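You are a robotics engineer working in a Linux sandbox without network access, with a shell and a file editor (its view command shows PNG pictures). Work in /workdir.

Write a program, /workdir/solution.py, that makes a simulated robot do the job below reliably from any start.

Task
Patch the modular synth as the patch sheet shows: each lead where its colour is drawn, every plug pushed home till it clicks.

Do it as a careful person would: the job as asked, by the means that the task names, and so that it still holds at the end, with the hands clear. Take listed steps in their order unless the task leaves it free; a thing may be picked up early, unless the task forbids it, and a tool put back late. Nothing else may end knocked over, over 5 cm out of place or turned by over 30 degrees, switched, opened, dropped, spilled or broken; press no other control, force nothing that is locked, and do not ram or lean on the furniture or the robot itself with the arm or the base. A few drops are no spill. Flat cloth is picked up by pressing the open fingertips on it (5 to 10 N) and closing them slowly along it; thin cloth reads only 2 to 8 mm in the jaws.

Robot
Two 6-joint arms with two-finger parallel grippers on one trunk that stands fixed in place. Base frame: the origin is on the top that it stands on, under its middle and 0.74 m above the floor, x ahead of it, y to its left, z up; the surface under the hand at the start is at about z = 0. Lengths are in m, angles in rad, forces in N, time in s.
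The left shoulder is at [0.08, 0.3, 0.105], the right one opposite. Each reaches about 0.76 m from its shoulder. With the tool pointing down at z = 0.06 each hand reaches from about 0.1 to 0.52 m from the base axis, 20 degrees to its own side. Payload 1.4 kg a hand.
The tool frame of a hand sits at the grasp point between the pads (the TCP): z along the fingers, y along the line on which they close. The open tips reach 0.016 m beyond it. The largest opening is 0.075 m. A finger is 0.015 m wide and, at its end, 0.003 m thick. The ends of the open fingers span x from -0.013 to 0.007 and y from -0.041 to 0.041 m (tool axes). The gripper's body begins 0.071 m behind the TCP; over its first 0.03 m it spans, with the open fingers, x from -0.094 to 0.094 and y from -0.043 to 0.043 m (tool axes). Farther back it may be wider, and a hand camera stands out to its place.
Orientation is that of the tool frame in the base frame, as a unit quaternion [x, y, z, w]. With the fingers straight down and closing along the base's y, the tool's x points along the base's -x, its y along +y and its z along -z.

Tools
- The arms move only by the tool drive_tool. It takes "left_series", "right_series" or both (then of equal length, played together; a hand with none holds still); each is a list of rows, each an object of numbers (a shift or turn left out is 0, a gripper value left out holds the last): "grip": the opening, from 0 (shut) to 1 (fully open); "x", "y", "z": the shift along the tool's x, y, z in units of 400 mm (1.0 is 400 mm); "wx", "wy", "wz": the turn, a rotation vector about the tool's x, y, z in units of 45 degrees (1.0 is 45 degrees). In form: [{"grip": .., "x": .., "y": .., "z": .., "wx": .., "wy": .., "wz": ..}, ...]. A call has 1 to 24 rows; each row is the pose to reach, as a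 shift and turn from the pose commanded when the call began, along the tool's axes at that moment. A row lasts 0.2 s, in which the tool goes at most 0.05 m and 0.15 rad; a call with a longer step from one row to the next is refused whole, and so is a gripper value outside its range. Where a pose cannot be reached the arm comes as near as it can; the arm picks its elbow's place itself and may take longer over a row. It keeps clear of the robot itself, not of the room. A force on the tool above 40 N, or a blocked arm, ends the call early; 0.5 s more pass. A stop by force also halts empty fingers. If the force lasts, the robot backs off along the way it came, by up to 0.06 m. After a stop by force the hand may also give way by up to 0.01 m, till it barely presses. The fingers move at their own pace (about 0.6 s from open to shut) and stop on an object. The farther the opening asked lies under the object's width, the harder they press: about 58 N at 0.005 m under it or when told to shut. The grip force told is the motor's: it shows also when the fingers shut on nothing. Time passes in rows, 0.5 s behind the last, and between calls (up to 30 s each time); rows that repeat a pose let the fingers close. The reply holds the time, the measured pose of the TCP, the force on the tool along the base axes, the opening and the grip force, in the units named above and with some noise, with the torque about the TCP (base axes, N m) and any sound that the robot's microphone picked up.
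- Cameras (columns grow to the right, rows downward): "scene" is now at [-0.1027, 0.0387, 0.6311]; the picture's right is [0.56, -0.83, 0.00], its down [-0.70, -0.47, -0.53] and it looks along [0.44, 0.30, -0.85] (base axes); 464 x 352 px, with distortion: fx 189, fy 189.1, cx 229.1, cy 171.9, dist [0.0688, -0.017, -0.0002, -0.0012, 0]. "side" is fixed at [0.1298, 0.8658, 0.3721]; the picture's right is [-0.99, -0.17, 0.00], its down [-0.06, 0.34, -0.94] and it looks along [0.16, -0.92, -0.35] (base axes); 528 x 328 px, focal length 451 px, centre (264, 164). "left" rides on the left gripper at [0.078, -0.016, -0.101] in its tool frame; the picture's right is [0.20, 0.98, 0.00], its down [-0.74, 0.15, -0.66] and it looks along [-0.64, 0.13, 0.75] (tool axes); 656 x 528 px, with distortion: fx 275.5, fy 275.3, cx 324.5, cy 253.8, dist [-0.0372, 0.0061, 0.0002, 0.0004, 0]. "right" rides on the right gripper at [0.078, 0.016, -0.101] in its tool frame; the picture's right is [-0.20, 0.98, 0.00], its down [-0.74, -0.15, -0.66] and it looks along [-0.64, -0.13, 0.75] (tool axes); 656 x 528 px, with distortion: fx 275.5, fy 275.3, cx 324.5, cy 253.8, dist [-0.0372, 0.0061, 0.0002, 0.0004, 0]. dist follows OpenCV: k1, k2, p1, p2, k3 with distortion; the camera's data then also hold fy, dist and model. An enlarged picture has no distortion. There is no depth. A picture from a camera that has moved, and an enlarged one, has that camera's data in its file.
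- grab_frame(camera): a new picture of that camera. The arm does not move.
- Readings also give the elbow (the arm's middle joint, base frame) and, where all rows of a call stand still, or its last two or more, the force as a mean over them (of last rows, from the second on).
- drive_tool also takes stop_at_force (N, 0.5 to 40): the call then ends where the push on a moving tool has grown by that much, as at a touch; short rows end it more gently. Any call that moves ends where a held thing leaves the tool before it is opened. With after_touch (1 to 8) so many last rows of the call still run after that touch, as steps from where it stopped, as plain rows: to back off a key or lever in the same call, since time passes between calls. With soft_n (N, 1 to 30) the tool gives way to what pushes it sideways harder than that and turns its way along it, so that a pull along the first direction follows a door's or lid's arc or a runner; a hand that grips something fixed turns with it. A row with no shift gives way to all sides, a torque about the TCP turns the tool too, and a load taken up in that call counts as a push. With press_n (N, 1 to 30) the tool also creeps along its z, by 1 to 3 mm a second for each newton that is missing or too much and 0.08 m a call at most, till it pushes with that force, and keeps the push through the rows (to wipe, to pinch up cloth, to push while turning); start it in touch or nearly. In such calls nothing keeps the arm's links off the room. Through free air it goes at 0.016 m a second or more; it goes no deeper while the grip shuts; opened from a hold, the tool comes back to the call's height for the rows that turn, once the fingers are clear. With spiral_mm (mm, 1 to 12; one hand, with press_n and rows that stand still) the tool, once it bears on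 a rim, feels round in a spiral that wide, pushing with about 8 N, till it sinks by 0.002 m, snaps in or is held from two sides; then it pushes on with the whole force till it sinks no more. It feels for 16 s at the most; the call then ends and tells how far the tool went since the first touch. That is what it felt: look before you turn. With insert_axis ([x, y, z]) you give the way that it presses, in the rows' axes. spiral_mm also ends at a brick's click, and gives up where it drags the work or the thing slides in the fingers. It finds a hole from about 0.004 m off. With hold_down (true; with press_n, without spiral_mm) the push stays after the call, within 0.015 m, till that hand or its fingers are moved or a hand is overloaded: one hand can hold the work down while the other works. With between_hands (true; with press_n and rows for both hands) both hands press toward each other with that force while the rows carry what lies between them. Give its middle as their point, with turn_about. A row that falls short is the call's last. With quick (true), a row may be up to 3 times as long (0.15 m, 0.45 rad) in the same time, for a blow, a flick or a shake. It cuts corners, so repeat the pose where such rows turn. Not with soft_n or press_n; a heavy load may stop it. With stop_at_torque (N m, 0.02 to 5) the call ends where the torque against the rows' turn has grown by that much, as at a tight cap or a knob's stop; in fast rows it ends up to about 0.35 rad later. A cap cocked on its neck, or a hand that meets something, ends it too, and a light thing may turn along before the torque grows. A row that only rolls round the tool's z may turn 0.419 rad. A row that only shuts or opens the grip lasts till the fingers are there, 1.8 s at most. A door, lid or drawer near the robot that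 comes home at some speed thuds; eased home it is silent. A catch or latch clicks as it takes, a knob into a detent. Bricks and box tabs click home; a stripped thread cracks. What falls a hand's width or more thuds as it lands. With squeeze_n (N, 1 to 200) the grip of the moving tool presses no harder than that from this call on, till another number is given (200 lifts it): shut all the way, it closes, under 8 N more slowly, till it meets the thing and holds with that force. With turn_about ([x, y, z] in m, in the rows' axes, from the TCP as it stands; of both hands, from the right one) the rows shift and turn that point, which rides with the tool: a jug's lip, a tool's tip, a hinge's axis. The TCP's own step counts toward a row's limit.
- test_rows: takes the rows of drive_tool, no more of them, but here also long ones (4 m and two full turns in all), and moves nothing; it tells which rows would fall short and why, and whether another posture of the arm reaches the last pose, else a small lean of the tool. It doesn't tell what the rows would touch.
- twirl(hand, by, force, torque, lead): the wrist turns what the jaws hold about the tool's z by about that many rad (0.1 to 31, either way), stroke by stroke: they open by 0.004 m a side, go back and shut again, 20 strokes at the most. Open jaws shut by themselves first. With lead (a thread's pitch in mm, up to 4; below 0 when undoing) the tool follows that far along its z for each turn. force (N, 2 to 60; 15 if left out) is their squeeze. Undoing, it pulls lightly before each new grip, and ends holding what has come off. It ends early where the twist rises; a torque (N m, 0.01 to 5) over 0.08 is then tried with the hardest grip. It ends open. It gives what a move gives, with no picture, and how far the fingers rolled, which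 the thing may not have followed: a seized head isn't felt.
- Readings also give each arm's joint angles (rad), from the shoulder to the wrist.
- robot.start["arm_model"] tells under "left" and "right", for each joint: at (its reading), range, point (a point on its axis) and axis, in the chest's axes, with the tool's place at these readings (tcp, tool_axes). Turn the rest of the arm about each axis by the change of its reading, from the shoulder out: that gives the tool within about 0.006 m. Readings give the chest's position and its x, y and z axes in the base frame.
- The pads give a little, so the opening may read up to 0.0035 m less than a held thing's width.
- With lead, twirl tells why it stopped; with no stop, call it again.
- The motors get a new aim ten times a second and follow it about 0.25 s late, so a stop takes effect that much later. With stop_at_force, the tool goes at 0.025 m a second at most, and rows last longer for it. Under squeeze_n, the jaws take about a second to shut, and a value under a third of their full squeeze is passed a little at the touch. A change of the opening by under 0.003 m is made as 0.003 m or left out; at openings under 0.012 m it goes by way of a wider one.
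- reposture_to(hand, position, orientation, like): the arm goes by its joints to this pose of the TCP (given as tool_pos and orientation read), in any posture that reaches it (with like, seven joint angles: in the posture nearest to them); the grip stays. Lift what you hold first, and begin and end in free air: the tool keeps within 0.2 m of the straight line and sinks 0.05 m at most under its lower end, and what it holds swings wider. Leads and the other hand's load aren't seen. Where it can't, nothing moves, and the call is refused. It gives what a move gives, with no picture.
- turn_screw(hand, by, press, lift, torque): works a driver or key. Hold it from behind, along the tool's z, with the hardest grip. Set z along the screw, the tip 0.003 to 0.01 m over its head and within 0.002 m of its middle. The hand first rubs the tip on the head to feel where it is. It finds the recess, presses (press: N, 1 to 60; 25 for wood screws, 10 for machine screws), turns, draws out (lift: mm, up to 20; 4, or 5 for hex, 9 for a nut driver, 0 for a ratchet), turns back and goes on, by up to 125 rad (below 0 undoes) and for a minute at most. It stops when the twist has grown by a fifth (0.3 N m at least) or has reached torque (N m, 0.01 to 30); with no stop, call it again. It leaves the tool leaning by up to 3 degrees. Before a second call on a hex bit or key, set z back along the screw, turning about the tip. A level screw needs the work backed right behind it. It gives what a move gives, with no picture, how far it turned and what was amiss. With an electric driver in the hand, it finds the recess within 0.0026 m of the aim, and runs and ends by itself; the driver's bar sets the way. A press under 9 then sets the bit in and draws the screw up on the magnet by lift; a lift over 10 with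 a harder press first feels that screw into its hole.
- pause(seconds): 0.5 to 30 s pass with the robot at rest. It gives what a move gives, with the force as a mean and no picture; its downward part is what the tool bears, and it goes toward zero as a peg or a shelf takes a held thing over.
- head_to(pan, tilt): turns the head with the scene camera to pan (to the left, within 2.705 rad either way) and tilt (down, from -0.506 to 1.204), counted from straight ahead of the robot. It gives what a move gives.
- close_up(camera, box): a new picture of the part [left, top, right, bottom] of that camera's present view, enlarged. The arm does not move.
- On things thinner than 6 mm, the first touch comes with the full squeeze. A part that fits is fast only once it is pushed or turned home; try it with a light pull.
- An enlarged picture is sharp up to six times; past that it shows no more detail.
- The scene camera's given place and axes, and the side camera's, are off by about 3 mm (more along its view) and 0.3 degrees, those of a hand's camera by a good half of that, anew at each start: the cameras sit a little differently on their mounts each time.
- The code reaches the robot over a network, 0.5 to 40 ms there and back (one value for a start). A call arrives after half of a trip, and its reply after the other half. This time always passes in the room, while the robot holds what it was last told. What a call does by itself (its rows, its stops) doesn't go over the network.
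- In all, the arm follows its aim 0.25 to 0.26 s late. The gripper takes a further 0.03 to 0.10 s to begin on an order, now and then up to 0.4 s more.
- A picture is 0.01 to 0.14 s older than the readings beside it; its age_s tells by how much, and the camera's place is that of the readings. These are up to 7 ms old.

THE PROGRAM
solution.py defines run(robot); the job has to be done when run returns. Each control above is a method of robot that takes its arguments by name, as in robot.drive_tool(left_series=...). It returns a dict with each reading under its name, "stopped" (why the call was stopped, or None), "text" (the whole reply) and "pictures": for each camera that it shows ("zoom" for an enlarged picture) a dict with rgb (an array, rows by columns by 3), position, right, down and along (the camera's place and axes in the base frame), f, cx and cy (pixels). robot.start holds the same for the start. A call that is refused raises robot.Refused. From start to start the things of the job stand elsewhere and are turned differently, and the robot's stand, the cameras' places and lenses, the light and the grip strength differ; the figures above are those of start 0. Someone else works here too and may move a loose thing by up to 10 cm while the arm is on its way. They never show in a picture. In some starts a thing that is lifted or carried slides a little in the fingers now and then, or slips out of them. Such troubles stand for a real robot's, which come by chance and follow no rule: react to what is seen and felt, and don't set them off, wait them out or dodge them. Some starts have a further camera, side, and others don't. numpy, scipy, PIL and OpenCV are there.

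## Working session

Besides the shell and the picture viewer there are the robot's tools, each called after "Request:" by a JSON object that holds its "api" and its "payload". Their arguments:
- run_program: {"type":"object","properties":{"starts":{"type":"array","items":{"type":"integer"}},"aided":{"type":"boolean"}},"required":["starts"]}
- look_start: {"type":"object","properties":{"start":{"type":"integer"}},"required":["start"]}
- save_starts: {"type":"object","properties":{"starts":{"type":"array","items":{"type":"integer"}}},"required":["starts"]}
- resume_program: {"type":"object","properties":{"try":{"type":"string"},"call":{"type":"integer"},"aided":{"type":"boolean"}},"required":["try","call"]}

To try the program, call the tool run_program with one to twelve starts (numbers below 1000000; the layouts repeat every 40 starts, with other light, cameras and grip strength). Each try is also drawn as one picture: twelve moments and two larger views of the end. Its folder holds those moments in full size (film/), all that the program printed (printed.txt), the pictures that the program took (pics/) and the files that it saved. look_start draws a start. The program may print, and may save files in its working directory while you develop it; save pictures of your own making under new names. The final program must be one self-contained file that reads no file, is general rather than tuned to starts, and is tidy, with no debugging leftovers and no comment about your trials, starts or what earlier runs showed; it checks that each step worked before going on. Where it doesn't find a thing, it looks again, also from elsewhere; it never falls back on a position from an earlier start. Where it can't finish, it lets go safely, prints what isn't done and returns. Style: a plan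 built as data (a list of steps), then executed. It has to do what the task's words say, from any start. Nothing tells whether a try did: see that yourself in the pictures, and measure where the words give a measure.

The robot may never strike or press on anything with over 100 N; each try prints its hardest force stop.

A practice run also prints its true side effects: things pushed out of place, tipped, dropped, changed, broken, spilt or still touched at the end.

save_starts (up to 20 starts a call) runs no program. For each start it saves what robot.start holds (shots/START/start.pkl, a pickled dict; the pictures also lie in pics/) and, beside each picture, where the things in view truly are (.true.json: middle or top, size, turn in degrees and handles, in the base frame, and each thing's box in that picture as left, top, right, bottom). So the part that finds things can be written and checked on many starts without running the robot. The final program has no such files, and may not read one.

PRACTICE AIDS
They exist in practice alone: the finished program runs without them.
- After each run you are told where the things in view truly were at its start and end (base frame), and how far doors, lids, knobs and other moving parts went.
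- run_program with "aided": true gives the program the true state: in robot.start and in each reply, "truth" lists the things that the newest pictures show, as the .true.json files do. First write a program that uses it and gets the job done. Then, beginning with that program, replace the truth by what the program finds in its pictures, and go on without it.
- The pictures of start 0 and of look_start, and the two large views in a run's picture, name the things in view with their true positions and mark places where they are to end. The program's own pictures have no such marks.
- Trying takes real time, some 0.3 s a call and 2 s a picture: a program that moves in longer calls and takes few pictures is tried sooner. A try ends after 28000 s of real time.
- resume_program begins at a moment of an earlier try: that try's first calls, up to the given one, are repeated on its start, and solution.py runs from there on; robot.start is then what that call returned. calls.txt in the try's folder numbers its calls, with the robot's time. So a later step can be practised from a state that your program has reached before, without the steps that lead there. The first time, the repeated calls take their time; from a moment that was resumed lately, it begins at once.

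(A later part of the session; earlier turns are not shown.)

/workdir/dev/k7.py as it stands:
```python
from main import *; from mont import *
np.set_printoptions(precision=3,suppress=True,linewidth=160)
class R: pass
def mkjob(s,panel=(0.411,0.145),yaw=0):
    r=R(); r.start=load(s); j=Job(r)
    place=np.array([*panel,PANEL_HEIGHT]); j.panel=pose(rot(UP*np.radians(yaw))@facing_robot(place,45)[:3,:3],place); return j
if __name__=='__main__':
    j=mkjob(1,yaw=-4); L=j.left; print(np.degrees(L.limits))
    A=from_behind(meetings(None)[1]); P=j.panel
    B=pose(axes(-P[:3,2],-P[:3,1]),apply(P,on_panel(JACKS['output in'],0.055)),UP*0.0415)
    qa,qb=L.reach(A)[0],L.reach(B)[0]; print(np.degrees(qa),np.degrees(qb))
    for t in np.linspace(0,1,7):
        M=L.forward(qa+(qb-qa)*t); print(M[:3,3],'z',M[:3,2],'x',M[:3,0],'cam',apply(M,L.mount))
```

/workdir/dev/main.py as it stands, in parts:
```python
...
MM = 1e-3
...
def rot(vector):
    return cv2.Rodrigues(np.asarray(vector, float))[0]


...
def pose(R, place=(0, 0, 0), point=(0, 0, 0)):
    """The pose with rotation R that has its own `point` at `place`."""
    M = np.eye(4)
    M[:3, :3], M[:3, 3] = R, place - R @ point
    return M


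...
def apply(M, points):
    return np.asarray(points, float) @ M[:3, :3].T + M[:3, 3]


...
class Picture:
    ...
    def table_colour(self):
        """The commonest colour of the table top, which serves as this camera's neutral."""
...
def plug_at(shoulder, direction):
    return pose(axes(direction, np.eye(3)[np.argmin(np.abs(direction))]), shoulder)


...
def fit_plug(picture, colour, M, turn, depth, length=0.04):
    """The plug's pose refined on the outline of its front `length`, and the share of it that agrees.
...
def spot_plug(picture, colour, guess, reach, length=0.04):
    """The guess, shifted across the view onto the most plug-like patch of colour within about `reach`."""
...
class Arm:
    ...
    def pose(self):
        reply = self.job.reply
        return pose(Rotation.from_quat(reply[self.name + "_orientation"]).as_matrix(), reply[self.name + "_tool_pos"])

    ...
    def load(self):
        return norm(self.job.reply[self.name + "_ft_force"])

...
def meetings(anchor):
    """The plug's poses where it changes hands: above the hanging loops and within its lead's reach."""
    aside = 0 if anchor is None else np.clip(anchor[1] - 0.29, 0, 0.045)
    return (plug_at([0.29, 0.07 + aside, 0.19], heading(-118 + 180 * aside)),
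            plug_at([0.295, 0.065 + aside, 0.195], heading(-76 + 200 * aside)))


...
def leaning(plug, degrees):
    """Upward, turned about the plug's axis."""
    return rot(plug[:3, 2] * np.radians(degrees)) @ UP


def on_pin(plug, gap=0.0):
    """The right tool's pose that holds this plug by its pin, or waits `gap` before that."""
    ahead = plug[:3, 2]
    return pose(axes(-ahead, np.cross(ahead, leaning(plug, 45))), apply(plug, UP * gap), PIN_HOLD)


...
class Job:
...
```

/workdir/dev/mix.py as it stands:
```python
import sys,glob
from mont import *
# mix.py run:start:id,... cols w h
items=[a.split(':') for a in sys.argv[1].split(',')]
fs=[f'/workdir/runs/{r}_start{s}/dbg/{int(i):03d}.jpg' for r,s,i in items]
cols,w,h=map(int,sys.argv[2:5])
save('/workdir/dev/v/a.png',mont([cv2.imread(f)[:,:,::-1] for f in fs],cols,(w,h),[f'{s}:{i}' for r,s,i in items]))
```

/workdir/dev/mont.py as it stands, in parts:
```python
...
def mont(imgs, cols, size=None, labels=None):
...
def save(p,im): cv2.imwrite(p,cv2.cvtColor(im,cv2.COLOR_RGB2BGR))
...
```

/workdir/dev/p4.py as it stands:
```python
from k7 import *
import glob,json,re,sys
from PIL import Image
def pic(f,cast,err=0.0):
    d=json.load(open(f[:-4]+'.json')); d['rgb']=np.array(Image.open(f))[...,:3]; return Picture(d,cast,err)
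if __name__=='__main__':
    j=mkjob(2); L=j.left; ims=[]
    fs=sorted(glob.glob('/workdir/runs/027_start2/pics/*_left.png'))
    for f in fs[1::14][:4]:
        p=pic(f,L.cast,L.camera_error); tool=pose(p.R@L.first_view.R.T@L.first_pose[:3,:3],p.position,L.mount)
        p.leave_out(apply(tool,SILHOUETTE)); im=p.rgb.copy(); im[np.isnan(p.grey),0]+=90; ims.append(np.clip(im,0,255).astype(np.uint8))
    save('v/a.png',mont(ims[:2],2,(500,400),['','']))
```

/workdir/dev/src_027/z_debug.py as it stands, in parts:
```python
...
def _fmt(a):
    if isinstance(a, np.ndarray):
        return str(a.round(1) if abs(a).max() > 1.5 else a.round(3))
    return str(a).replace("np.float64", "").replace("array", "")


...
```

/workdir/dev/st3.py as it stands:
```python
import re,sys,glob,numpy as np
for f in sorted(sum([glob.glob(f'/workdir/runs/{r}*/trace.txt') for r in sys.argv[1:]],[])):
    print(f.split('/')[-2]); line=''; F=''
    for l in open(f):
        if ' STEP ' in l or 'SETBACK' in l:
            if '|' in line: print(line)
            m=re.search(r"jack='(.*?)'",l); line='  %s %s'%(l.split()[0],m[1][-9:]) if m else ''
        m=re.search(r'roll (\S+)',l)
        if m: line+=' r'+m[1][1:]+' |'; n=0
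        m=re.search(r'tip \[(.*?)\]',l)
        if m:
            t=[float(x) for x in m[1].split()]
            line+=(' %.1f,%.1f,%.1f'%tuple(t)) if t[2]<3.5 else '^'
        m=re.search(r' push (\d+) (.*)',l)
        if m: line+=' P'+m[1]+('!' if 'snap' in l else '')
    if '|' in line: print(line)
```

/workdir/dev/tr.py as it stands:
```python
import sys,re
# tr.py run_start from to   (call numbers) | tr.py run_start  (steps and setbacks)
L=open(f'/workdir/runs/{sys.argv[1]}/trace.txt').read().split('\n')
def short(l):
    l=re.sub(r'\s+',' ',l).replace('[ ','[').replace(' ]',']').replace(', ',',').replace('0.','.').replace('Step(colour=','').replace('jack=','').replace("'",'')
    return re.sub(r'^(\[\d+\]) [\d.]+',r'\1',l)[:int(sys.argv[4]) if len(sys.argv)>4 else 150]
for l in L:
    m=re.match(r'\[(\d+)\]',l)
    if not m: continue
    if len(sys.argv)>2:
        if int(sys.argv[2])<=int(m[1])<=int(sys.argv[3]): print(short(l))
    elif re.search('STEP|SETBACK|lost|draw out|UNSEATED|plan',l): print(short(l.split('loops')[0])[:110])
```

Request:
{"api": "run_program", "payload": {"starts": [41,44,45,7,8,10]}}

```text
start 41: the program ran to its end; ended at 855 s after 858 calls; force stops 0; side effects: none; picture: runs/029_start41/film.png
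truly, at the start (base frame, m): yellow synth lead middle [0.227, 0.384, 0.003]; yellow patch plug middle [0.218, 0.278, 0.006], turned 167.0 degrees; yellow patch plug middle [0.256, 0.282, 0.006], turned 47.0 degrees; red synth lead middle [0.25, -0.011, 0.025]; red patch plug middle [0.205, 0.061, 0.006], turned 13.0 degrees; red patch plug middle [0.243, 0.065, 0.006], turned 10.0 degrees; blue synth lead middle [0.29, 0.039, 0.003]; blue patch plug middle [0.295, 0.144, 0.006], turned 166.0 degrees; blue patch plug middle [0.332, 0.136, 0.006], turned 166.0 degrees; green synth lead middle [0.311, 0.364, 0.003]; green patch plug middle [0.292, 0.261, 0.006], turned 84.0 degrees; green patch plug middle [0.33, 0.261, 0.006], turned 167.0 degrees; sequencer knob middle [0.454, 0.274, 0.103], turned to 135.0 degrees (shut 0.0, open 270.0); oscillator knob middle [0.45, 0.218, 0.103], turned to 0.0 degrees (shut 0.0, open 270.0); black piano key middle [0.448, -0.27, 0.014], turned -89.0 degrees; black piano key middle [0.443, -0.229, 0.014], turned -90.0 degrees
truly, at the end (base frame, m): yellow synth lead middle [0.335, 0.277, 0.102]; yellow patch plug middle [0.421, 0.23, 0.079], turned -106.0 degrees; yellow patch plug middle [0.425, 0.286, 0.079], turned -61.0 degrees; red synth lead middle [0.356, 0.203, 0.043]; red patch plug middle [0.393, 0.179, 0.053], turned 148.0 degrees; red patch plug middle [0.394, 0.208, 0.053], turned 150.0 degrees; blue synth lead middle [0.336, 0.114, 0.094]; blue patch plug middle [0.416, 0.153, 0.079], turned 50.0 degrees; blue patch plug middle [0.413, 0.097, 0.079], turned -40.0 degrees; green synth lead middle [0.38, 0.167, 0.089]; green patch plug middle [0.385, 0.054, 0.053], turned -86.0 degrees; green patch plug middle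 [0.391, 0.152, 0.053], turned -78.0 degrees; white piano key middle [0.309, -0.264, 0.008], turned -91.0 degrees; white piano key middle [0.309, -0.213, 0.008], turned -90.0 degrees; white piano key middle [0.308, -0.162, 0.008], turned -90.0 degrees; white piano key middle [0.306, -0.111, 0.008], turned -90.0 degrees
truly, parts that move: sequencer knob turns from 0 (shut) to 270 (open) degrees: 135 at the start, 135 to 135 on the way, 135 at the end; oscillator knob turns from 0 (shut) to 270 (open) degrees: 0 at the start, 0 to 0 on the way, 0 at the end; filter knob turns from 0 (shut) to 270 (open) degrees: 270 at the start, 270 to 270 on the way, 270 at the end; output knob turns from 0 (shut) to 270 (open) degrees: 0 at the start, 0 to 0 on the way, 0 at the end; wobbler knob turns from 0 (shut) to 270 (open) degrees: 135 at the start, 135 to 135 on the way, 135 at the end
blue into wobbler sine: something holds the left hand back
blue into wobbler sine: no blue plug lies where it can be picked up
blue into wobbler sine: no blue plug lies where it can be picked up
All leads are patched.

start 44: the program ran to its end; ended at 854 s after 877 calls; force stops 0; side effects: none; picture: runs/029_start44/film.png
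truly, at the start (base frame, m): yellow synth lead middle [0.174, 0.364, 0.003]; yellow patch plug middle [0.215, 0.267, 0.006], turned -166.0 degrees; yellow patch plug middle [0.247, 0.288, 0.006], turned 75.0 degrees; red synth lead middle [0.175, 0.021, 0.003]; red patch plug middle [0.182, 0.126, 0.006], turned 154.0 degrees; red patch plug middle [0.218, 0.117, 0.006], turned 9.0 degrees; blue synth lead middle [0.335, 0.022, 0.003]; blue patch plug middle [0.29, 0.117, 0.006], turned 28.0 degrees; blue patch plug middle [0.327, 0.127, 0.006], turned 75.0 degrees; green synth lead middle [0.33, 0.311, 0.003]; green patch plug middle [0.278, 0.219, 0.006], turned 65.0 degrees; green patch plug middle [0.314, 0.207, 0.006], turned 148.0 degrees; sequencer knob middle [0.448, 0.259, 0.103], turned to 135.0 degrees (shut 0.0, open 270.0); oscillator knob middle [0.447, 0.204, 0.103], turned to 0.0 degrees (shut 0.0, open 270.0); black piano key middle [0.448, -0.27, 0.014], turned -89.0 degrees; black piano key middle [0.443, -0.229, 0.014], turned -90.0 degrees
truly, at the end (base frame, m): yellow synth lead middle [0.355, 0.258, 0.058]; yellow patch plug middle [0.417, 0.215, 0.079], turned -101.0 degrees; yellow patch plug middle [0.419, 0.271, 0.079], turned -51.0 degrees; red synth lead middle [0.305, 0.198, 0.072]; red patch plug middle [0.39, 0.163, 0.053], turned 91.0 degrees; red patch plug middle [0.391, 0.192, 0.053], turned 106.0 degrees; blue synth lead middle [0.353, 0.131, 0.065]; blue patch plug middle [0.415, 0.137, 0.079], turned 122.0 degrees; blue patch plug middle [0.414, 0.081, 0.079], turned -52.0 degrees; green synth lead middle [0.313, 0.102, 0.049]; green patch plug middle [0.387, 0.037, 0.053], turned -98.0 degrees; green patch plug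 middle [0.39, 0.136, 0.053], turned -57.0 degrees; white piano key middle [0.309, -0.264, 0.008], turned -91.0 degrees; white piano key middle [0.309, -0.213, 0.008], turned -90.0 degrees; white piano key middle [0.308, -0.162, 0.008], turned -90.0 degrees; white piano key middle [0.306, -0.111, 0.008], turned -90.0 degrees
truly, parts that move: sequencer knob turns from 0 (shut) to 270 (open) degrees: 135 at the start, 135 to 135 on the way, 135 at the end; oscillator knob turns from 0 (shut) to 270 (open) degrees: 0 at the start, 0 to 0 on the way, 0 at the end; filter knob turns from 0 (shut) to 270 (open) degrees: 270 at the start, 270 to 270 on the way, 270 at the end; wobbler knob turns from 0 (shut) to 270 (open) degrees: 135 at the start, 135 to 135 on the way, 135 at the end; output knob turns from 0 (shut) to 270 (open) degrees: 0 at the start, 0 to 0 on the way, 0 at the end
green into output in: no green plug lies where it can be picked up
green into output in: no green plug lies where it can be picked up
green into output in: no green plug lies where it can be picked up
All leads are patched.

start 45: the program ran to its end; ended at 925 s after 882 calls; force stops 0; side effects: none; picture: runs/029_start45/film.png
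truly, at the start (base frame, m): yellow synth lead middle [0.2, 0.385, 0.003]; yellow patch plug middle [0.215, 0.281, 0.006], turned 179.0 degrees; yellow patch plug middle [0.251, 0.293, 0.006], turned 178.0 degrees; red synth lead middle [0.274, -0.004, 0.003]; red patch plug middle [0.221, 0.088, 0.006], turned -172.0 degrees; red patch plug middle [0.257, 0.1, 0.006], turned 43.0 degrees; blue synth lead middle [0.346, -0.034, 0.003]; blue patch plug middle [0.313, 0.066, 0.006], turned 22.0 degrees; blue patch plug middle [0.35, 0.072, 0.006], turned 69.0 degrees; green synth lead middle [0.265, 0.302, 0.002]; green patch plug middle [0.272, 0.195, 0.006], turned 58.0 degrees; green patch plug middle [0.305, 0.214, 0.006], turned -159.0 degrees; sequencer knob middle [0.444, 0.293, 0.103], turned to 135.0 degrees (shut 0.0, open 270.0); oscillator knob middle [0.448, 0.237, 0.103], turned to 0.0 degrees (shut 0.0, open 270.0); black piano key middle [0.448, -0.27, 0.014], turned -89.0 degrees; filter knob middle [0.451, 0.181, 0.103], turned to 270.0 degrees (shut 0.0, open 270.0)
truly, at the end (base frame, m): yellow synth lead middle [0.326, 0.281, 0.107]; yellow patch plug middle [0.418, 0.247, 0.079], turned -93.0 degrees; yellow patch plug middle [0.414, 0.302, 0.079], turned -55.0 degrees; red synth lead middle [0.305, 0.217, 0.075]; red patch plug middle [0.395, 0.192, 0.053], turned 119.0 degrees; red patch plug middle [0.393, 0.221, 0.053], turned 123.0 degrees; blue synth lead middle [0.378, 0.114, 0.063]; blue patch plug middle [0.422, 0.169, 0.079], turned 122.0 degrees; blue patch plug middle [0.425, 0.113, 0.079], turned -106.0 degrees; green synth lead middle [0.316, 0.126, 0.067]; green patch plug middle [0.402, 0.067, 0.053], turned -79.0 degrees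; green patch plug middle [0.397, 0.165, 0.053], turned -55.0 degrees; white piano key middle [0.309, -0.264, 0.008], turned -91.0 degrees; white piano key middle [0.309, -0.213, 0.008], turned -90.0 degrees; white piano key middle [0.308, -0.162, 0.008], turned -90.0 degrees; white piano key middle [0.306, -0.112, 0.008], turned -91.0 degrees
truly, parts that move: sequencer knob turns from 0 (shut) to 270 (open) degrees: 135 at the start, 135 to 135 on the way, 135 at the end; oscillator knob turns from 0 (shut) to 270 (open) degrees: 0 at the start, 0 to 0 on the way, 0 at the end; filter knob turns from 0 (shut) to 270 (open) degrees: 270 at the start, 270 to 270 on the way, 270 at the end; wobbler knob turns from 0 (shut) to 270 (open) degrees: 135 at the start, 135 to 135 on the way, 135 at the end; output knob turns from 0 (shut) to 270 (open) degrees: 0 at the start, 0 to 0 on the way, 0 at the end
blue into wobbler sine: the plug lay awkwardly and goes to a freer place first
blue into wobbler sine: the right hand gets no proper hold of the plug
All leads are patched.

start 7: the program ran to its end; ended at 850 s after 865 calls; force stops 0; side effects: none; picture: runs/029_start7/film.png
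truly, at the start (base frame, m): yellow synth lead middle [0.178, 0.327, 0.003]; yellow patch plug middle [0.203, 0.224, 0.006], turned -175.0 degrees; yellow patch plug middle [0.237, 0.24, 0.006], turned 65.0 degrees; red synth lead middle [0.154, 0.021, 0.003]; red patch plug middle [0.202, 0.115, 0.006], turned 131.0 degrees; red patch plug middle [0.232, 0.092, 0.006], turned -14.0 degrees; blue synth lead middle [0.329, -0.055, 0.003]; blue patch plug middle [0.293, 0.044, 0.006], turned 23.0 degrees; blue patch plug middle [0.331, 0.051, 0.006], turned 69.0 degrees; green synth lead middle [0.308, 0.31, 0.003]; green patch plug middle [0.277, 0.21, 0.006], turned 76.0 degrees; green patch plug middle [0.315, 0.205, 0.006], turned 160.0 degrees; sequencer knob middle [0.443, 0.209, 0.103], turned to 135.0 degrees (shut 0.0, open 270.0); black piano key middle [0.443, -0.279, 0.014], turned -90.0 degrees; black piano key middle [0.448, -0.32, 0.014], turned -89.0 degrees; black piano key middle [0.446, -0.238, 0.014], turned -89.0 degrees
truly, at the end (base frame, m): yellow synth lead middle [0.326, 0.197, 0.112]; yellow patch plug middle [0.416, 0.162, 0.079], turned -98.0 degrees; yellow patch plug middle [0.413, 0.218, 0.079], turned -56.0 degrees; red synth lead middle [0.308, 0.139, 0.083]; red patch plug middle [0.395, 0.107, 0.053], turned 147.0 degrees; red patch plug middle [0.393, 0.136, 0.053], turned 123.0 degrees; blue synth lead middle [0.363, 0.079, 0.053]; blue patch plug middle [0.422, 0.085, 0.079], turned 122.0 degrees; blue patch plug middle [0.237, 0.048, 0.006], turned 111.0 degrees; green synth lead middle [0.319, 0.04, 0.062]; green patch plug middle [0.403, -0.017, 0.053], turned -113.0 degrees; green patch plug middle [0.396, 0.08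, 0.053], turned -77.0 degrees; white piano key middle [0.309, -0.263, 0.008], turned -90.0 degrees; white piano key middle [0.308, -0.212, 0.008], turned -90.0 degrees; white piano key middle [0.309, -0.314, 0.008], turned -91.0 degrees; white piano key middle [0.306, -0.161, 0.008], turned -90.0 degrees
truly, parts that move: sequencer knob turns from 0 (shut) to 270 (open) degrees: 135 at the start, 135 to 135 on the way, 135 at the end; oscillator knob turns from 0 (shut) to 270 (open) degrees: 0 at the start, 0 to 0 on the way, 0 at the end; filter knob turns from 0 (shut) to 270 (open) degrees: 270 at the start, 270 to 270 on the way, 270 at the end; output knob turns from 0 (shut) to 270 (open) degrees: 0 at the start, 0 to 0 on the way, 0 at the end; wobbler knob turns from 0 (shut) to 270 (open) degrees: 135 at the start, 135 to 135 on the way, 135 at the end
blue into wobbler sine: the plug lay awkwardly and goes to a freer place first
blue into wobbler sine: the plug lay awkwardly and goes to a freer place first
blue into wobbler sine: the plug lay awkwardly and goes to a freer place first
blue into wobbler sine: the left hand's opening reads 1.9 mm: it has no proper hold
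blue into wobbler sine: the plug lay awkwardly and goes to a freer place first
Not done: blue into wobbler sine

start 8: the program ran to its end; ended at 872 s after 864 calls; force stops 0; side effects: none; picture: runs/029_start8/film.png
truly, at the start (base frame, m): yellow synth lead middle [0.168, 0.333, 0.003]; yellow patch plug middle [0.201, 0.233, 0.006], turned -171.0 degrees; yellow patch plug middle [0.235, 0.251, 0.006], turned 69.0 degrees; red synth lead middle [0.192, 0.008, 0.003]; red patch plug middle [0.181, 0.113, 0.006], turned 164.0 degrees; red patch plug middle [0.219, 0.11, 0.006], turned 18.0 degrees; blue synth lead middle [0.292, 0.047, 0.003]; blue patch plug middle [0.278, 0.151, 0.006], turned 11.0 degrees; blue patch plug middle [0.316, 0.149, 0.006], turned 57.0 degrees; green synth lead middle [0.307, 0.374, 0.003]; green patch plug middle [0.302, 0.269, 0.006], turned 91.0 degrees; green patch plug middle [0.34, 0.274, 0.006], turned 174.0 degrees; sequencer knob middle [0.469, 0.276, 0.103], turned to 135.0 degrees (shut 0.0, open 270.0); oscillator knob middle [0.468, 0.22, 0.103], turned to 0.0 degrees (shut 0.0, open 270.0); black piano key middle [0.448, -0.27, 0.014], turned -89.0 degrees; black piano key middle [0.443, -0.229, 0.014], turned -90.0 degrees
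truly, at the end (base frame, m): yellow synth lead middle [0.377, 0.268, 0.056]; yellow patch plug middle [0.438, 0.231, 0.079], turned -89.0 degrees; yellow patch plug middle [0.44, 0.288, 0.079], turned -60.0 degrees; red synth lead middle [0.325, 0.214, 0.084]; red patch plug middle [0.412, 0.179, 0.053], turned 120.0 degrees; red patch plug middle [0.412, 0.208, 0.053], turned 108.0 degrees; blue synth lead middle [0.386, 0.145, 0.06]; blue patch plug middle [0.436, 0.154, 0.078], turned 132.0 degrees; blue patch plug middle [0.435, 0.098, 0.079], turned -44.0 degrees; green synth lead middle [0.348, 0.097, 0.047]; green patch plug middle [0.409, 0.054, 0.053], turned -92.0 degrees; green patch plug middle [0.411, 0.152, 0.053], turned -55.0 degrees; white piano key middle [0.309, -0.264, 0.008], turned -91.0 degrees; white piano key middle [0.309, -0.213, 0.008], turned -90.0 degrees; white piano key middle [0.308, -0.162, 0.008], turned -90.0 degrees; white piano key middle [0.306, -0.111, 0.008], turned -90.0 degrees
truly, parts that move: sequencer knob turns from 0 (shut) to 270 (open) degrees: 135 at the start, 135 to 135 on the way, 135 at the end; oscillator knob turns from 0 (shut) to 270 (open) degrees: 0 at the start, 0 to 0 on the way, 0 at the end; filter knob turns from 0 (shut) to 270 (open) degrees: 270 at the start, 270 to 270 on the way, 270 at the end; wobbler knob turns from 0 (shut) to 270 (open) degrees: 135 at the start, 135 to 135 on the way, 135 at the end; output knob turns from 0 (shut) to 270 (open) degrees: 0 at the start, 0 to 0 on the way, 0 at the end
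green into output in: something holds the right hand back
All leads are patched.

start 10: the program ran to its end; ended at 792 s after 766 calls; force stops 0; side effects: none; picture: runs/029_start10/film.png
truly, at the start (base frame, m): yellow synth lead middle [0.222, 0.401, 0.003]; yellow patch plug middle [0.241, 0.297, 0.006], turned -178.0 degrees; yellow patch plug middle [0.276, 0.311, 0.006], turned 62.0 degrees; red synth lead middle [0.185, 0.01, 0.003]; red patch plug middle [0.185, 0.116, 0.006], turned 158.0 degrees; red patch plug middle [0.222, 0.109, 0.006], turned 13.0 degrees; blue synth lead middle [0.342, -0.027, 0.003]; blue patch plug middle [0.311, 0.073, 0.006], turned 21.0 degrees; blue patch plug middle [0.349, 0.078, 0.006], turned 67.0 degrees; green synth lead middle [0.312, 0.3, 0.003]; green patch plug middle [0.31, 0.195, 0.006], turned 89.0 degrees; green patch plug middle [0.347, 0.201, 0.006], turned 176.0 degrees; oscillator knob middle [0.445, 0.272, 0.103], turned to 0.0 degrees (shut 0.0, open 270.0); sequencer knob middle [0.443, 0.328, 0.103], turned to 134.4 degrees (shut 0.0, open 270.0); filter knob middle [0.448, 0.216, 0.103], turned to 270.0 degrees (shut 0.0, open 270.0); modular synth middle [0.444, 0.216, 0.063], turned -87.0 degrees
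truly, at the end (base frame, m): yellow synth lead middle [0.349, 0.319, 0.056]; yellow patch plug middle [0.415, 0.282, 0.079], turned -91.0 degrees; yellow patch plug middle [0.413, 0.338, 0.078], turned -54.0 degrees; red synth lead middle [0.312, 0.252, 0.049]; red patch plug middle [0.392, 0.227, 0.053], turned 133.0 degrees; red patch plug middle [0.391, 0.256, 0.054], turned 113.0 degrees; blue synth lead middle [0.358, 0.201, 0.061]; blue patch plug middle [0.419, 0.204, 0.079], turned 125.0 degrees; blue patch plug middle [0.421, 0.148, 0.079], turned 90.0 degrees; green synth lead middle [0.322, 0.145, 0.05]; green patch plug middle [0.394, 0.2, 0.053], turned -55.0 degrees; green patch plug middle [0.398, 0.102, 0.053], turned -17.0 degrees; white piano key middle [0.309, -0.264, 0.008], turned -91.0 degrees; white piano key middle [0.309, -0.213, 0.008], turned -90.0 degrees; sequencer knob middle [0.443, 0.328, 0.103], turned to 134.4 degrees (shut 0.0, open 270.0); white piano key middle [0.308, -0.162, 0.008], turned -90.0 degrees
truly, parts that move: oscillator knob turns from 0 (shut) to 270 (open) degrees: 0 at the start, 0 to 0 on the way, 0 at the end; sequencer knob turns from 0 (shut) to 270 (open) degrees: 134.4 at the start, 134.4 to 134.4 on the way, 134.4 at the end; filter knob turns from 0 (shut) to 270 (open) degrees: 270 at the start, 270 to 270 on the way, 270 at the end; wobbler knob turns from 0 (shut) to 270 (open) degrees: 135 at the start, 135 to 135 on the way, 135 at the end; output knob turns from 0 (shut) to 270 (open) degrees: 0 at the start, 0 to 0 on the way, 0 at the end
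All leads are patched.
```

```bash
cd /workdir/dev; python3 st3.py 029 | cut -c1-170 | awk '{n=gsub(/\^/,"^"); if (n>4 || NF==1 || /P34/) print}'; for s in 41 44 45 7 8; do echo == $s; grep -E "SETBACK|plugs |draw out|lay down|STEP" ../runs/029_start$s/trace.txt | grep -B3 SETBACK | grep -v STEP | sed -e 's/  */ /g' -e 's/0\.\([0-9]\)/.\1/g' -e 's/np.float64//g'| cut -c1-190; done
```

```text
029_start10
  [101] er cutoff r50 |^^^ 1.2,-2.4,-0.3^^ -0.2,0.4,-4.1 -0.1,0.4,-8.9 P22! 0.1,0.1,-14.3
  [280] output in r50 |^^^ -1.1,-2.7,-1.7^ -0.5,-2.2,-0.4^ 1.1,2.1,-0.3^ -1.8,-2.5,0.2^ 2.8,2.0,-0.2^ -0.4,0.3,-3.5 -0.4,0.2,-7.3 P22! 0.3,-0.1,-13.7
  [564] tor pulse r30 |^^^ -0.6,-5.5,0.3^ -1.4,-2.9,-0.1^ -0.5,0.3,-2.7 -0.4,0.2,-5.4 P22! -0.2,-0.2,-13.7
  [659] filter in r30 |^^^ 3.0,1.6,0.1^ 2.8,1.6,0.2^ -0.3,0.6,-4.1 -0.4,0.7,-8.3 P22! -0.0,0.1,-14.5
029_start41
  [10] tor pulse r50 |^^^ 0.5,-1.9,0.2^ 1.4,-4.1,-0.2^ -1.1,-2.6,0.2^ -2.0,-3.2,0.0^ 1.7,-3.3,-0.1^ -0.2,0.5,-4.2 -0.2,0.5,-8.7 P22! 0.4,-0.4,-14.1
  [557] cer pitch r50 |^^^ -0.3,-4.1,-0.2^ 0.1,-2.0,-0.4^ -0.3,0.5,-4.6 -0.2,0.3,-8.3 P22! -0.1,0.0,-14.4
  [667] tor pitch r50 |^^^ 2.3,-3.7,-0.5^^ -0.2,0.3,-3.2 -0.0,0.2,-5.8 P22! 0.6,-0.3,-14.2
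029_start44
  [664] filter in r30 |^^^ -0.1,3.2,-2.0^ 1.4,3.7,-0.7^ 1.9,1.5,-0.0^ 3.3,0.6,-0.1^ -0.5,0.1,-4.0 -0.1,-0.2,-7.8 P22! -0.0,0.1,-14.1
029_start45
  [104] er cutoff r50 |^^^ -0.1,0.4,-2.8 -0.2,0.5,-3.8^^ -0.3,0.5,-3.1 -0.3,0.5,-7.2 P22! 0.5,0.3,-14.0
029_start7
  [580] cer pitch r50 |^^^ -1.7,-2.8,1.0^ 1.9,-2.9,-0.0^^ -0.6,0.5,-5.8 -0.5,0.2,-9.6 P22! 0.7,-0.3,-14.6
029_start8
  [464] cer pitch r50 |^^^^ -1.4,-2.6,-0.2^ 1.2,-2.3,-0.3^^^ -0.5,-4.1,-0.2^ -0.2,0.4,-4.0 -0.3,0.2,-7.8 P22! 0.2,-0.3,-14.2
  [580] tor pitch r50 |^^^^ 0.4,-1.9,-1.4^ -0.2,0.1,-4.1 -0.2,0.1,-8.2 P22! 0.3,-0.2,-14.3
== 41
[310] 307.9 draw out [.21 .14 .006]
[404] 399.6 <085> plugs blue [.66, .53] [(([.342, .168]), (-102.0), ([[ 2.498, -65. , 34. , .003]]))]
[410] 414.8 SETBACK blue wobbler sine something holds the left hand back
--
[414] 414.8 <089> plugs blue [.63] [(([.37 , .187]), (18.0), ([], dtype=float64))]
[419] 421.5 <090> plugs blue [] []
[429] 43.8 <091> plugs blue [.63, .52, .5] [(([.371, .18 ]), (18.0), ([], dtype=float64))]
[429] 43.8 SETBACK blue wobbler sine no blue plug lies where it can be picked up
--
[449] 447.1 <094> plugs blue [.64] [(([.37 , .187]), (18.0), ([], dtype=float64))]
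[454] 453.8 <095> plugs blue [] []
[464] 462.9 <096> plugs blue [.63, .52, .51] [(([.372, .18 ]), (18.0), ([], dtype=float64))]
[464] 462.9 SETBACK blue wobbler sine no blue plug lies where it can be picked up
== 44
[287] 291.1 <061> plugs green [] []
[292] 297.4 <062> plugs green [] []
[302] 306.6 <063> plugs green [] []
[302] 306.6 SETBACK green output in no green plug lies where it can be picked up
--
[322] 322.6 <066> plugs green [] []
[327] 328.8 <067> plugs green [] []
[337] 338.0 <068> plugs green [] []
[337] 338.0 SETBACK green output in no green plug lies where it can be picked up
--
[357] 353.8 <071> plugs green [] []
[362] 36.1 <072> plugs green [] []
[372] 368.9 <073> plugs green [] []
[372] 368.9 SETBACK green output in no green plug lies where it can be picked up
== 45
[126] 123.8 <023> plugs blue [.9, .89] [(([.349, .092]), (96.0), ([[ .168, 90. , -12. , 0. ]])), (([.312, .086]), (96.0), ([[ .05, 90. , 0. , 0. ]]))]
[223] 227.2 <046> plugs blue [.88, .72] [(([.356, .133]), (-96.0), ([[ 2.105, -105. , 12. , 0. ]]))]
[233] 245.1 SETBACK blue wobbler sine the plug lay awkwardly and goes to a freer place first
[235] 246.5 lay down [.285 .175 .006] [-0. -0. -1.] [-.737 -.624 .26 ]
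[258] 27.5 <051> plugs blue [.88] [(([.288, .211]), (-168.0), ([[ .328, 90. , 12. , 0. ]]))]
[301] 313.3 SETBACK blue wobbler sine the right hand gets no proper hold of the plug
== 7
[292] 29.6 <056> plugs blue [.89, .89] [(([.326, .061]), (102.0), ([[ .52, 90. , -24. , 0. ]])), (([.289, .054]), (102.0), ([[ .05, 90. , 0. , 0. ]]))]
[382] 386.2 <074> plugs blue [.9] [(([.256, .09 ]), (168.0), ([[ 1., 112., 0., 0.]]))]
[392] 399.0 SETBACK blue wobbler sine the plug lay awkwardly and goes to a freer place first
[394] 40.1 lay down [.285 .05 .006] [ .539 .196 -.819] [-.918 -.337 -.21 ]
[425] 426.1 <079> plugs blue [.9] [(([.267, .037]), (-168.0), ([[ 1., 112., 0., 0.]]))]
[436] 439.5 SETBACK blue wobbler sine the plug lay awkwardly and goes to a freer place first
[438] 44.6 lay down [.28 .05 .006] [ .539 .196 -.819] [-.944 -.331 -.009]
[467] 463.6 <084> plugs blue [.87] [(([.262, .034]), (-162.0), ([[ 1., 112., 0., 0.]]))]
[477] 476.4 SETBACK blue wobbler sine the plug lay awkwardly and goes to a freer place first
--
[703] 695.7 <128> plugs yellow [.86] [(([.168, .19 ]), (-15.0), ([[ 0., 80., 0., 0.]]))]
[790] 781.4 <146> plugs blue [.71] [(([.269, .035]), (-168.0), ([[ 1.184, 112. , 0. , 0. ]]))]
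[798] 792.3 SETBACK blue wobbler sine the left hand's opening reads 1.9 mm: it has no proper hold
[826] 811.4 <151> plugs blue [.89] [(([.276, .007]), (-156.0), ([[ 1., 112., 0., 0.]]))]
[836] 824.6 SETBACK blue wobbler sine the plug lay awkwardly and goes to a freer place first
== 8
[287] 294.8 <059> plugs green [.52] [(([.381, .194]), (-108.0), ([], dtype=float64))]
[292] 301.1 <060> plugs green [] []
[305] 31.2 <061> plugs green [.56] [(([.378, .242]), (54.0), ([[ .208, 80. , -12. , 0. ]]))]
[343] 354.0 SETBACK green output in something holds the right hand back
```

```bash
cd /workdir/dev; ls ../runs/029_start10/film | tail -4; python3 - <<'E'
import glob,cv2
from mont import *
ims=[]
for s in (41,44,45,8,10,7):
    f=[f for f in sorted(glob.glob(f'/workdir/runs/029_start{s}/dbg/*.jpg'))][-1]; ims.append(cv2.imread(f)[60:330,90:400,::-1])
save('v/a.png',mont(ims,3,(400,340),['41','44','45','8','10','7']))
E
```

```text
08_514s.png
09_602s.png
10_706s.png
11_792s.png
```

View /workdir/dev/v/a.png

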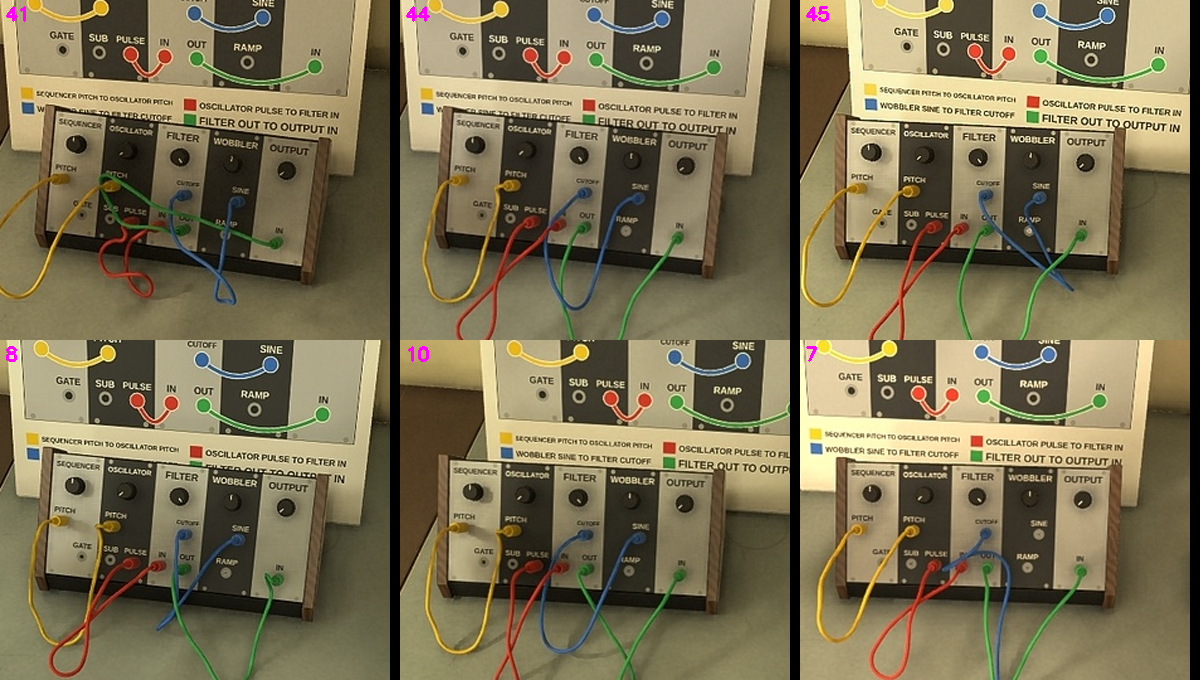

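```bash
cd /workdir/dev; for s in 41 44 8; do grep -E "snap|draw out|STEP" ../runs/029_start$s/trace.txt | grep -v push | sed -e 's/Step(colour=//' -e 's/loops.*//' | awk '{printf "%s %s %s %s; ", $1,$3,$4,$5}' | cut -c1-900; echo; done
```

```text
[10] STEP 'red', jack='oscillator; [57] <012> snap ; [109] STEP 'red', jack='filter; [163] <039> snap ; [190] STEP 'green', jack='filter; [253] <056> snap ; [279] STEP 'blue', jack='filter; [310] draw out [0.21; [323] <067> snap ; [356] <075> snap ; [387] STEP 'blue', jack='wobbler; [408] <086> snap ; [411] <087> snap ; [411] STEP 'blue', jack='wobbler; [430] <092> snap ; [446] STEP 'blue', jack='wobbler; [465] <097> snap ; [481] STEP 'green', jack='output; [530] <111> snap ; [557] STEP 'yellow', jack='sequencer; [628] <130> snap ; [667] STEP 'yellow', jack='oscillator; [722] <151> snap ; [768] STEP 'blue', jack='wobbler; [815] <174> snap ; 

[10] STEP 'green', jack='filter; [62] <014> snap ; [88] STEP 'blue', jack='filter; [153] <033> snap ; [179] STEP 'blue', jack='wobbler; [238] <051> snap ; [270] STEP 'green', jack='output; [303] <064> snap ; [319] STEP 'green', jack='output; [338] <069> snap ; [354] STEP 'green', jack='output; [373] <074> snap ; [389] STEP 'yellow', jack='sequencer; [447] <087> snap ; [477] STEP 'yellow', jack='oscillator; [538] <107> snap ; [565] STEP 'red', jack='oscillator; [629] <126> snap ; [664] STEP 'red', jack='filter; [719] <145> snap ; [782] STEP 'green', jack='output; [831] <172> snap ; 

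[10] STEP 'green', jack='filter; [59] <012> snap ; [85] STEP 'blue', jack='filter; [148] <029> snap ; [179] STEP 'blue', jack='wobbler; [245] <051> snap ; [271] STEP 'green', jack='output; [342] <070> snap ; [344] <071> snap ; [377] STEP 'green', jack='output; [429] <085> snap ; [464] STEP 'yellow', jack='sequencer; [528] <105> snap ; [580] STEP 'yellow', jack='oscillator; [630] <131> snap ; [664] STEP 'red', jack='oscillator; [732] <154> snap ; [763] STEP 'red', jack='filter; [818] <172> snap ; 
```

```bash
cd /workdir/dev; python3 mix.py 029:41:67,029:41:75,029:41:84,029:41:92,029:44:14,029:44:16,029:44:60,029:44:64 4 320 243
```

```text
(no output)
```

View /workdir/dev/v/a.png

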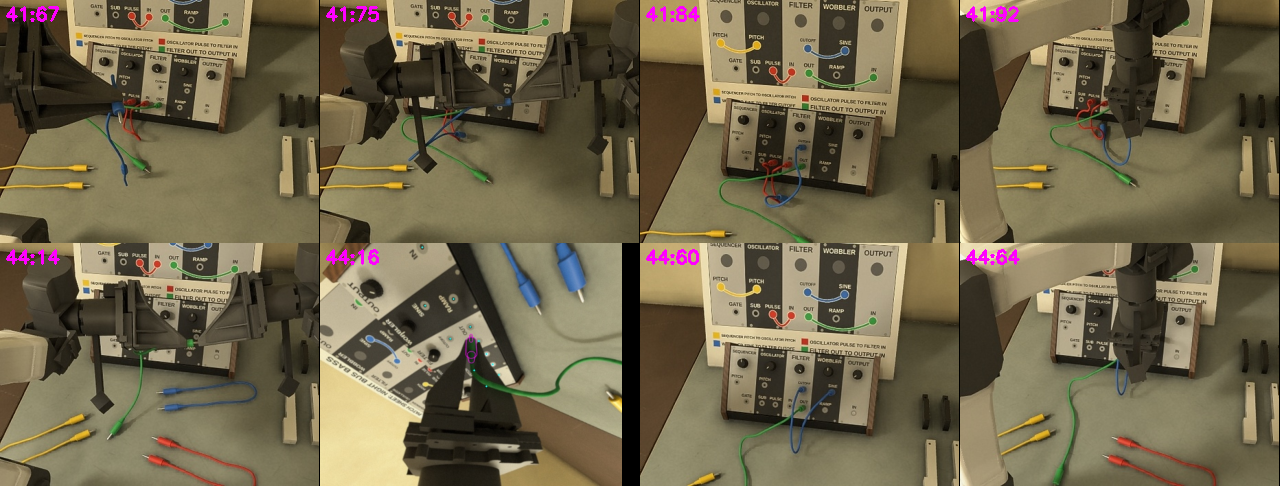

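```bash
cd /workdir/dev; ls ../runs/029_start44/pics | grep -E "^(27|28|29)[0-9]_.*png" | tr '\n' ' '; python3 - <<'E'
import glob,cv2
from mont import *
r='/workdir/runs/029_start44/'
fs=[f for f in sorted(glob.glob(r+'pics/2[78]*_zoom.png'))][-2:]+[r+'dbg/061.jpg', '/workdir/runs/029_start8/dbg/058.jpg','/workdir/runs/029_start8/dbg/061.jpg','/workdir/runs/029_start8/dbg/070.jpg']
save('v/a.png',mont([cv2.imread(f)[:,:,::-1] for f in fs],3,(420,320),['a','b','map','8:58','8:61','8:70']))
E
```

```text
270_zoom.png 284_left.png 286_left.png 288_left.png 290_left.png 293_left.png 296_left.png 298_left.png 
```

View /workdir/dev/v/a.png

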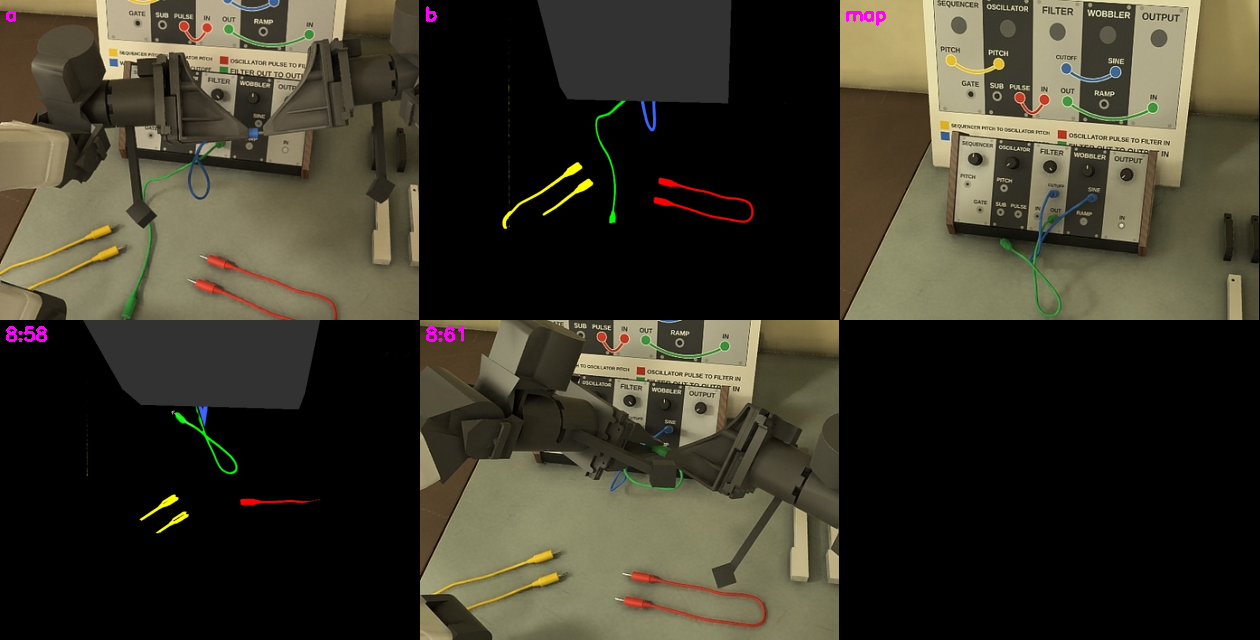

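```bash
cd /workdir/dev; python3 tr.py 029_start8 314 343 130 | tail -16; echo; python3 tr.py 029_start45 279 301 130 | grep -E "watch|grip"
```

```text
[328] <064> watch right .67 .3 [-.5 3.4 -2.9] [.001 -.001 -.001] in tool [-1. 4.1 73.4]
[329] right [.268 .039 .198] err [-.1,-.9,1.4] F [-1.4,-3.3,-.2] w .0179
[330] <065> watch right .64 .31 [2.1 -2.1 -1.7] [.003 -.002 .001] in tool [.4 -3.8 4.4]
[331] right [.281 .051 .193] err [1.6,-4.3,-2.4] F [-3.1,-8.3,-.4] w .0179
[332] <066> watch right .48 .52 [3.3 .7 -8.4] [.01 -.005 -.001] in tool [4.9 -3.2 25.8]
[333] right [.284 .056 .189] err [1.3,-.1,2.4] F [-3.1,-8.1,1.7] w .0179
[334] <067> watch right .58 .49 [-. 3. -3.5] [.006 -.003 -.002] in tool [6.3 -2.4 22.6]
[335] right [.285 .057 .188] err [2.4,-1.7,4.9] F [-1.8,-7.3,2.9] w .0179
[336] <068> watch right .62 .51 [.117 1.389 -1.42] [.006 -.003 -.002] in tool [7.3 -2.1 22.]
[337] grip right 0 .0
[338] grip right .0179 .0179
[339] right [.271 .05 .195] err [-3.1,5.9,13.2] F [-.5,3.4,.6] w .0179
[340] <069> watch right .44 .32 [-2.1 -4.3 8.7] [.003 -.002 .001] in tool [-.3 -8.5 29.6]
[341] right [.277 .06 .195] err [-4.3,2.2,4.7] F [-2.9,-5.9,1.5] w .0179
[342] <070> snap
[343] SETBACK green output in something holds the right hand back

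[279] <056> watch right .69 .5 [.205 .206 -.462] [.002 -.001 -.003] in tool [2.5 -1.4 21.4]
[280] grip right 0 .0
[281] grip right .0181 .0181
[283] <057> watch right .72 .54 [.924 -.507 -1.423] [.004 -.002 -.002] in tool [-2.8 .3 38.7]
[285] <058> watch right .71 .5 [-1.158 1.334 .569] [.005 -.003 -.001] in tool [2.8 -.2 19.]
[287] <059> watch right .72 .48 [.193 .24 -.724] [.007 -.004 .] in tool [2.9 . 18.8]
[289] <060> watch right .72 .52 [-.201 .637 -.296] [.006 -.003 -.001] in tool [2.4 -.3 19.3]
[290] grip right 0 .0
[291] grip right .0181 .0181
[293] <061> watch right .72 .51 [.9 -1.7 -.6] [.003 -.001 -.003] in tool [-.8 -2.6 35.8]
[295] <062> watch right .73 .5 [-3.5 .2 .5] [.006 -.003 .007] in tool [-.9 2.6 13.5]
[297] <063> watch right .74 .52 [-.936 -.459 -1.172] [.009 -.005 .005] in tool [-3.4 2. 17.8]
[299] <064> watch right .7 .53 [3.4 .4 1.3] [-.007 .004 -.007] in tool [-5.3 2.3 19.3]
[300] grip right 0 .0
[301] grip right .0181 .0181
```

```bash
cd /workdir/dev; python3 mix.py 029:8:63,029:8:65,029:8:68,029:45:53,029:45:56,029:45:64 3 340 274
```

```text
(no output)
```

View /workdir/dev/v/a.png

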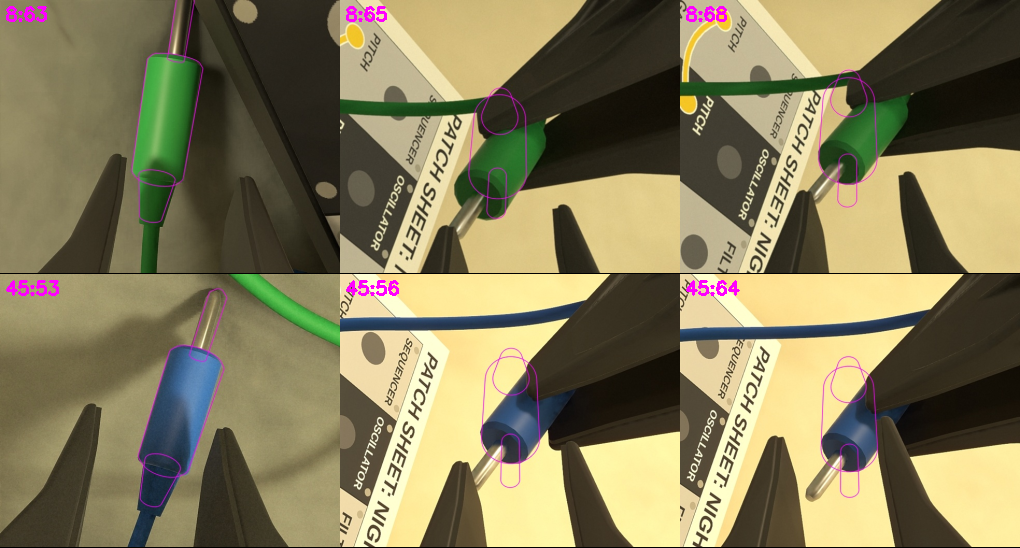

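```bash
cd /workdir/dev; cat > r1.py <<'E'
from p4 import *
import pickle
def cases(run,s):
    r=f'/workdir/runs/{run}_start{s}/'
    st=R(); st.start=load(s%40); j=Job(st)
    first=pic(r+'pics/000_right.png',1.0); cast=first.table_colour()
    zs=[f for f in sorted(glob.glob(r+'pics/*_zoom.png'),key=lambda f:int(f.split('/')[-1].split('_')[0]))]
    zs=[f for f in zs if json.load(open(f[:-4]+'.json'))['position'][2]<0.45]
    out=[];k=0;n=0
    for l in open(r+'trace.txt'):
        m=re.search(r"colour='(\w+)'",l)
        if m: col=m[1]; n=0
        m=re.search(r'right \[(.*?)\] err',l)
        if m: tcp=np.array(m[1].split(),float)
        m=re.search(r'<(\d+)> watch (\w+) (\S+) (\S+) .*in tool \[(.*?)\]',l)
        if m:
            if m[2]=='right':
                P=meetings(None)[0]; T=pose(on_pin(P)[:3,:3],tcp)
                out.append((s,int(m[1]),n,col,zs[k],cast,plug_at(apply(T,np.array(m[5].split(),float)*MM),P[:3,2]),float(m[4]))); n+=1
            k+=1
    return out
if __name__=='__main__':
  for s in (8,45,41):
    for s,i,n,col,f,cast,guess,sh in cases('029',s):
        if n!=int(sys.argv[2]): continue
        p=pic(f,cast); axis=np.cross(guess[:3,2],leaning(guess,45)); length=float(sys.argv[1])
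        guess=spot_plug(p,col,guess,0.02,0.007)[0]
        res=[]
        for a in range(-40,41,10):
            g=pose(rot(axis*np.radians(a))@guess[:3,:3],guess[:3,3]); g=spot_plug(p,col,g,0.008,0.007)[0]
            res.append(fit_plug(p,col,g,0.01,0.01,length)[1])
        print(s,i,col[0],sh,(np.array(res)*100).astype(int),np.argmax(res)*10-40)
E
python3 r1.py 0.012 1 2>&1 | tail -28
```

```text
8 7 g 0.78 [25 43 57 84 64 56 51 42 41] -10
8 24 b 0.81 [37 40 56 71 71 59 52 45 47] -10
8 43 b 0.77 [29 47 59 87 65 58 51 45 45] -10
8 65 g 0.31 [43 66 86 61 57 51 47 44 34] -20
8 77 g 0.68 [37 50 57 77 57 54 51 44 45] -10
8 100 y 0.75 [49 55 52 65 71 56 51 47 45] 0
8 126 y 0.71 [37 53 76 85 61 57 48 44 42] -10
8 146 r 0.81 [32 34 52 72 70 59 51 45 44] -10
8 167 r 0.78 [33 42 60 84 65 57 51 44 47] -10
45 9 g 0.83 [22 21 47 60 85 60 54 45 31] 0
45 28 b 0.83 [41 42 49 64 85 60 54 51 48] 0
45 55 b 0.56 [26 78 76 50 45 47 25 30 31] -30
45 71 b 0.83 [37 39 47 71 71 59 54 44 39] -10
45 91 r 0.85 [46 46 55 70 87 61 54 50 46] 0
45 110 r 0.85 [44 43 46 60 85 60 55 50 23] 0
45 128 g 0.83 [32 40 42 60 85 59 52 50 43] 0
45 145 y 0.85 [53 46 55 64 87 61 52 51 47] 0
45 164 y 0.85 [51 46 65 67 79 59 54 51 50] 0
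41 7 r 0.78 [38 46 47 50 67 85 60 50 50] 10
41 34 r 0.83 [40 44 49 60 85 64 57 47 44] 0
41 51 g 0.83 [41 42 47 62 85 60 52 47 47] 0
41 69 b 0.83 [41 44 49 65 78 60 54 48 49] 0
41 103 g 0.82 [49 52 55 62 82 64 51 47 50] 0
41 123 y 0.85 [39 31 30 65 87 25 27 22 23] 0
41 146 y 0.48 [31 33 34 45 57 35 35 40 39] 0
41 167 b 0.83 [46 44 50 61 85 63 55 33 40] 0
```

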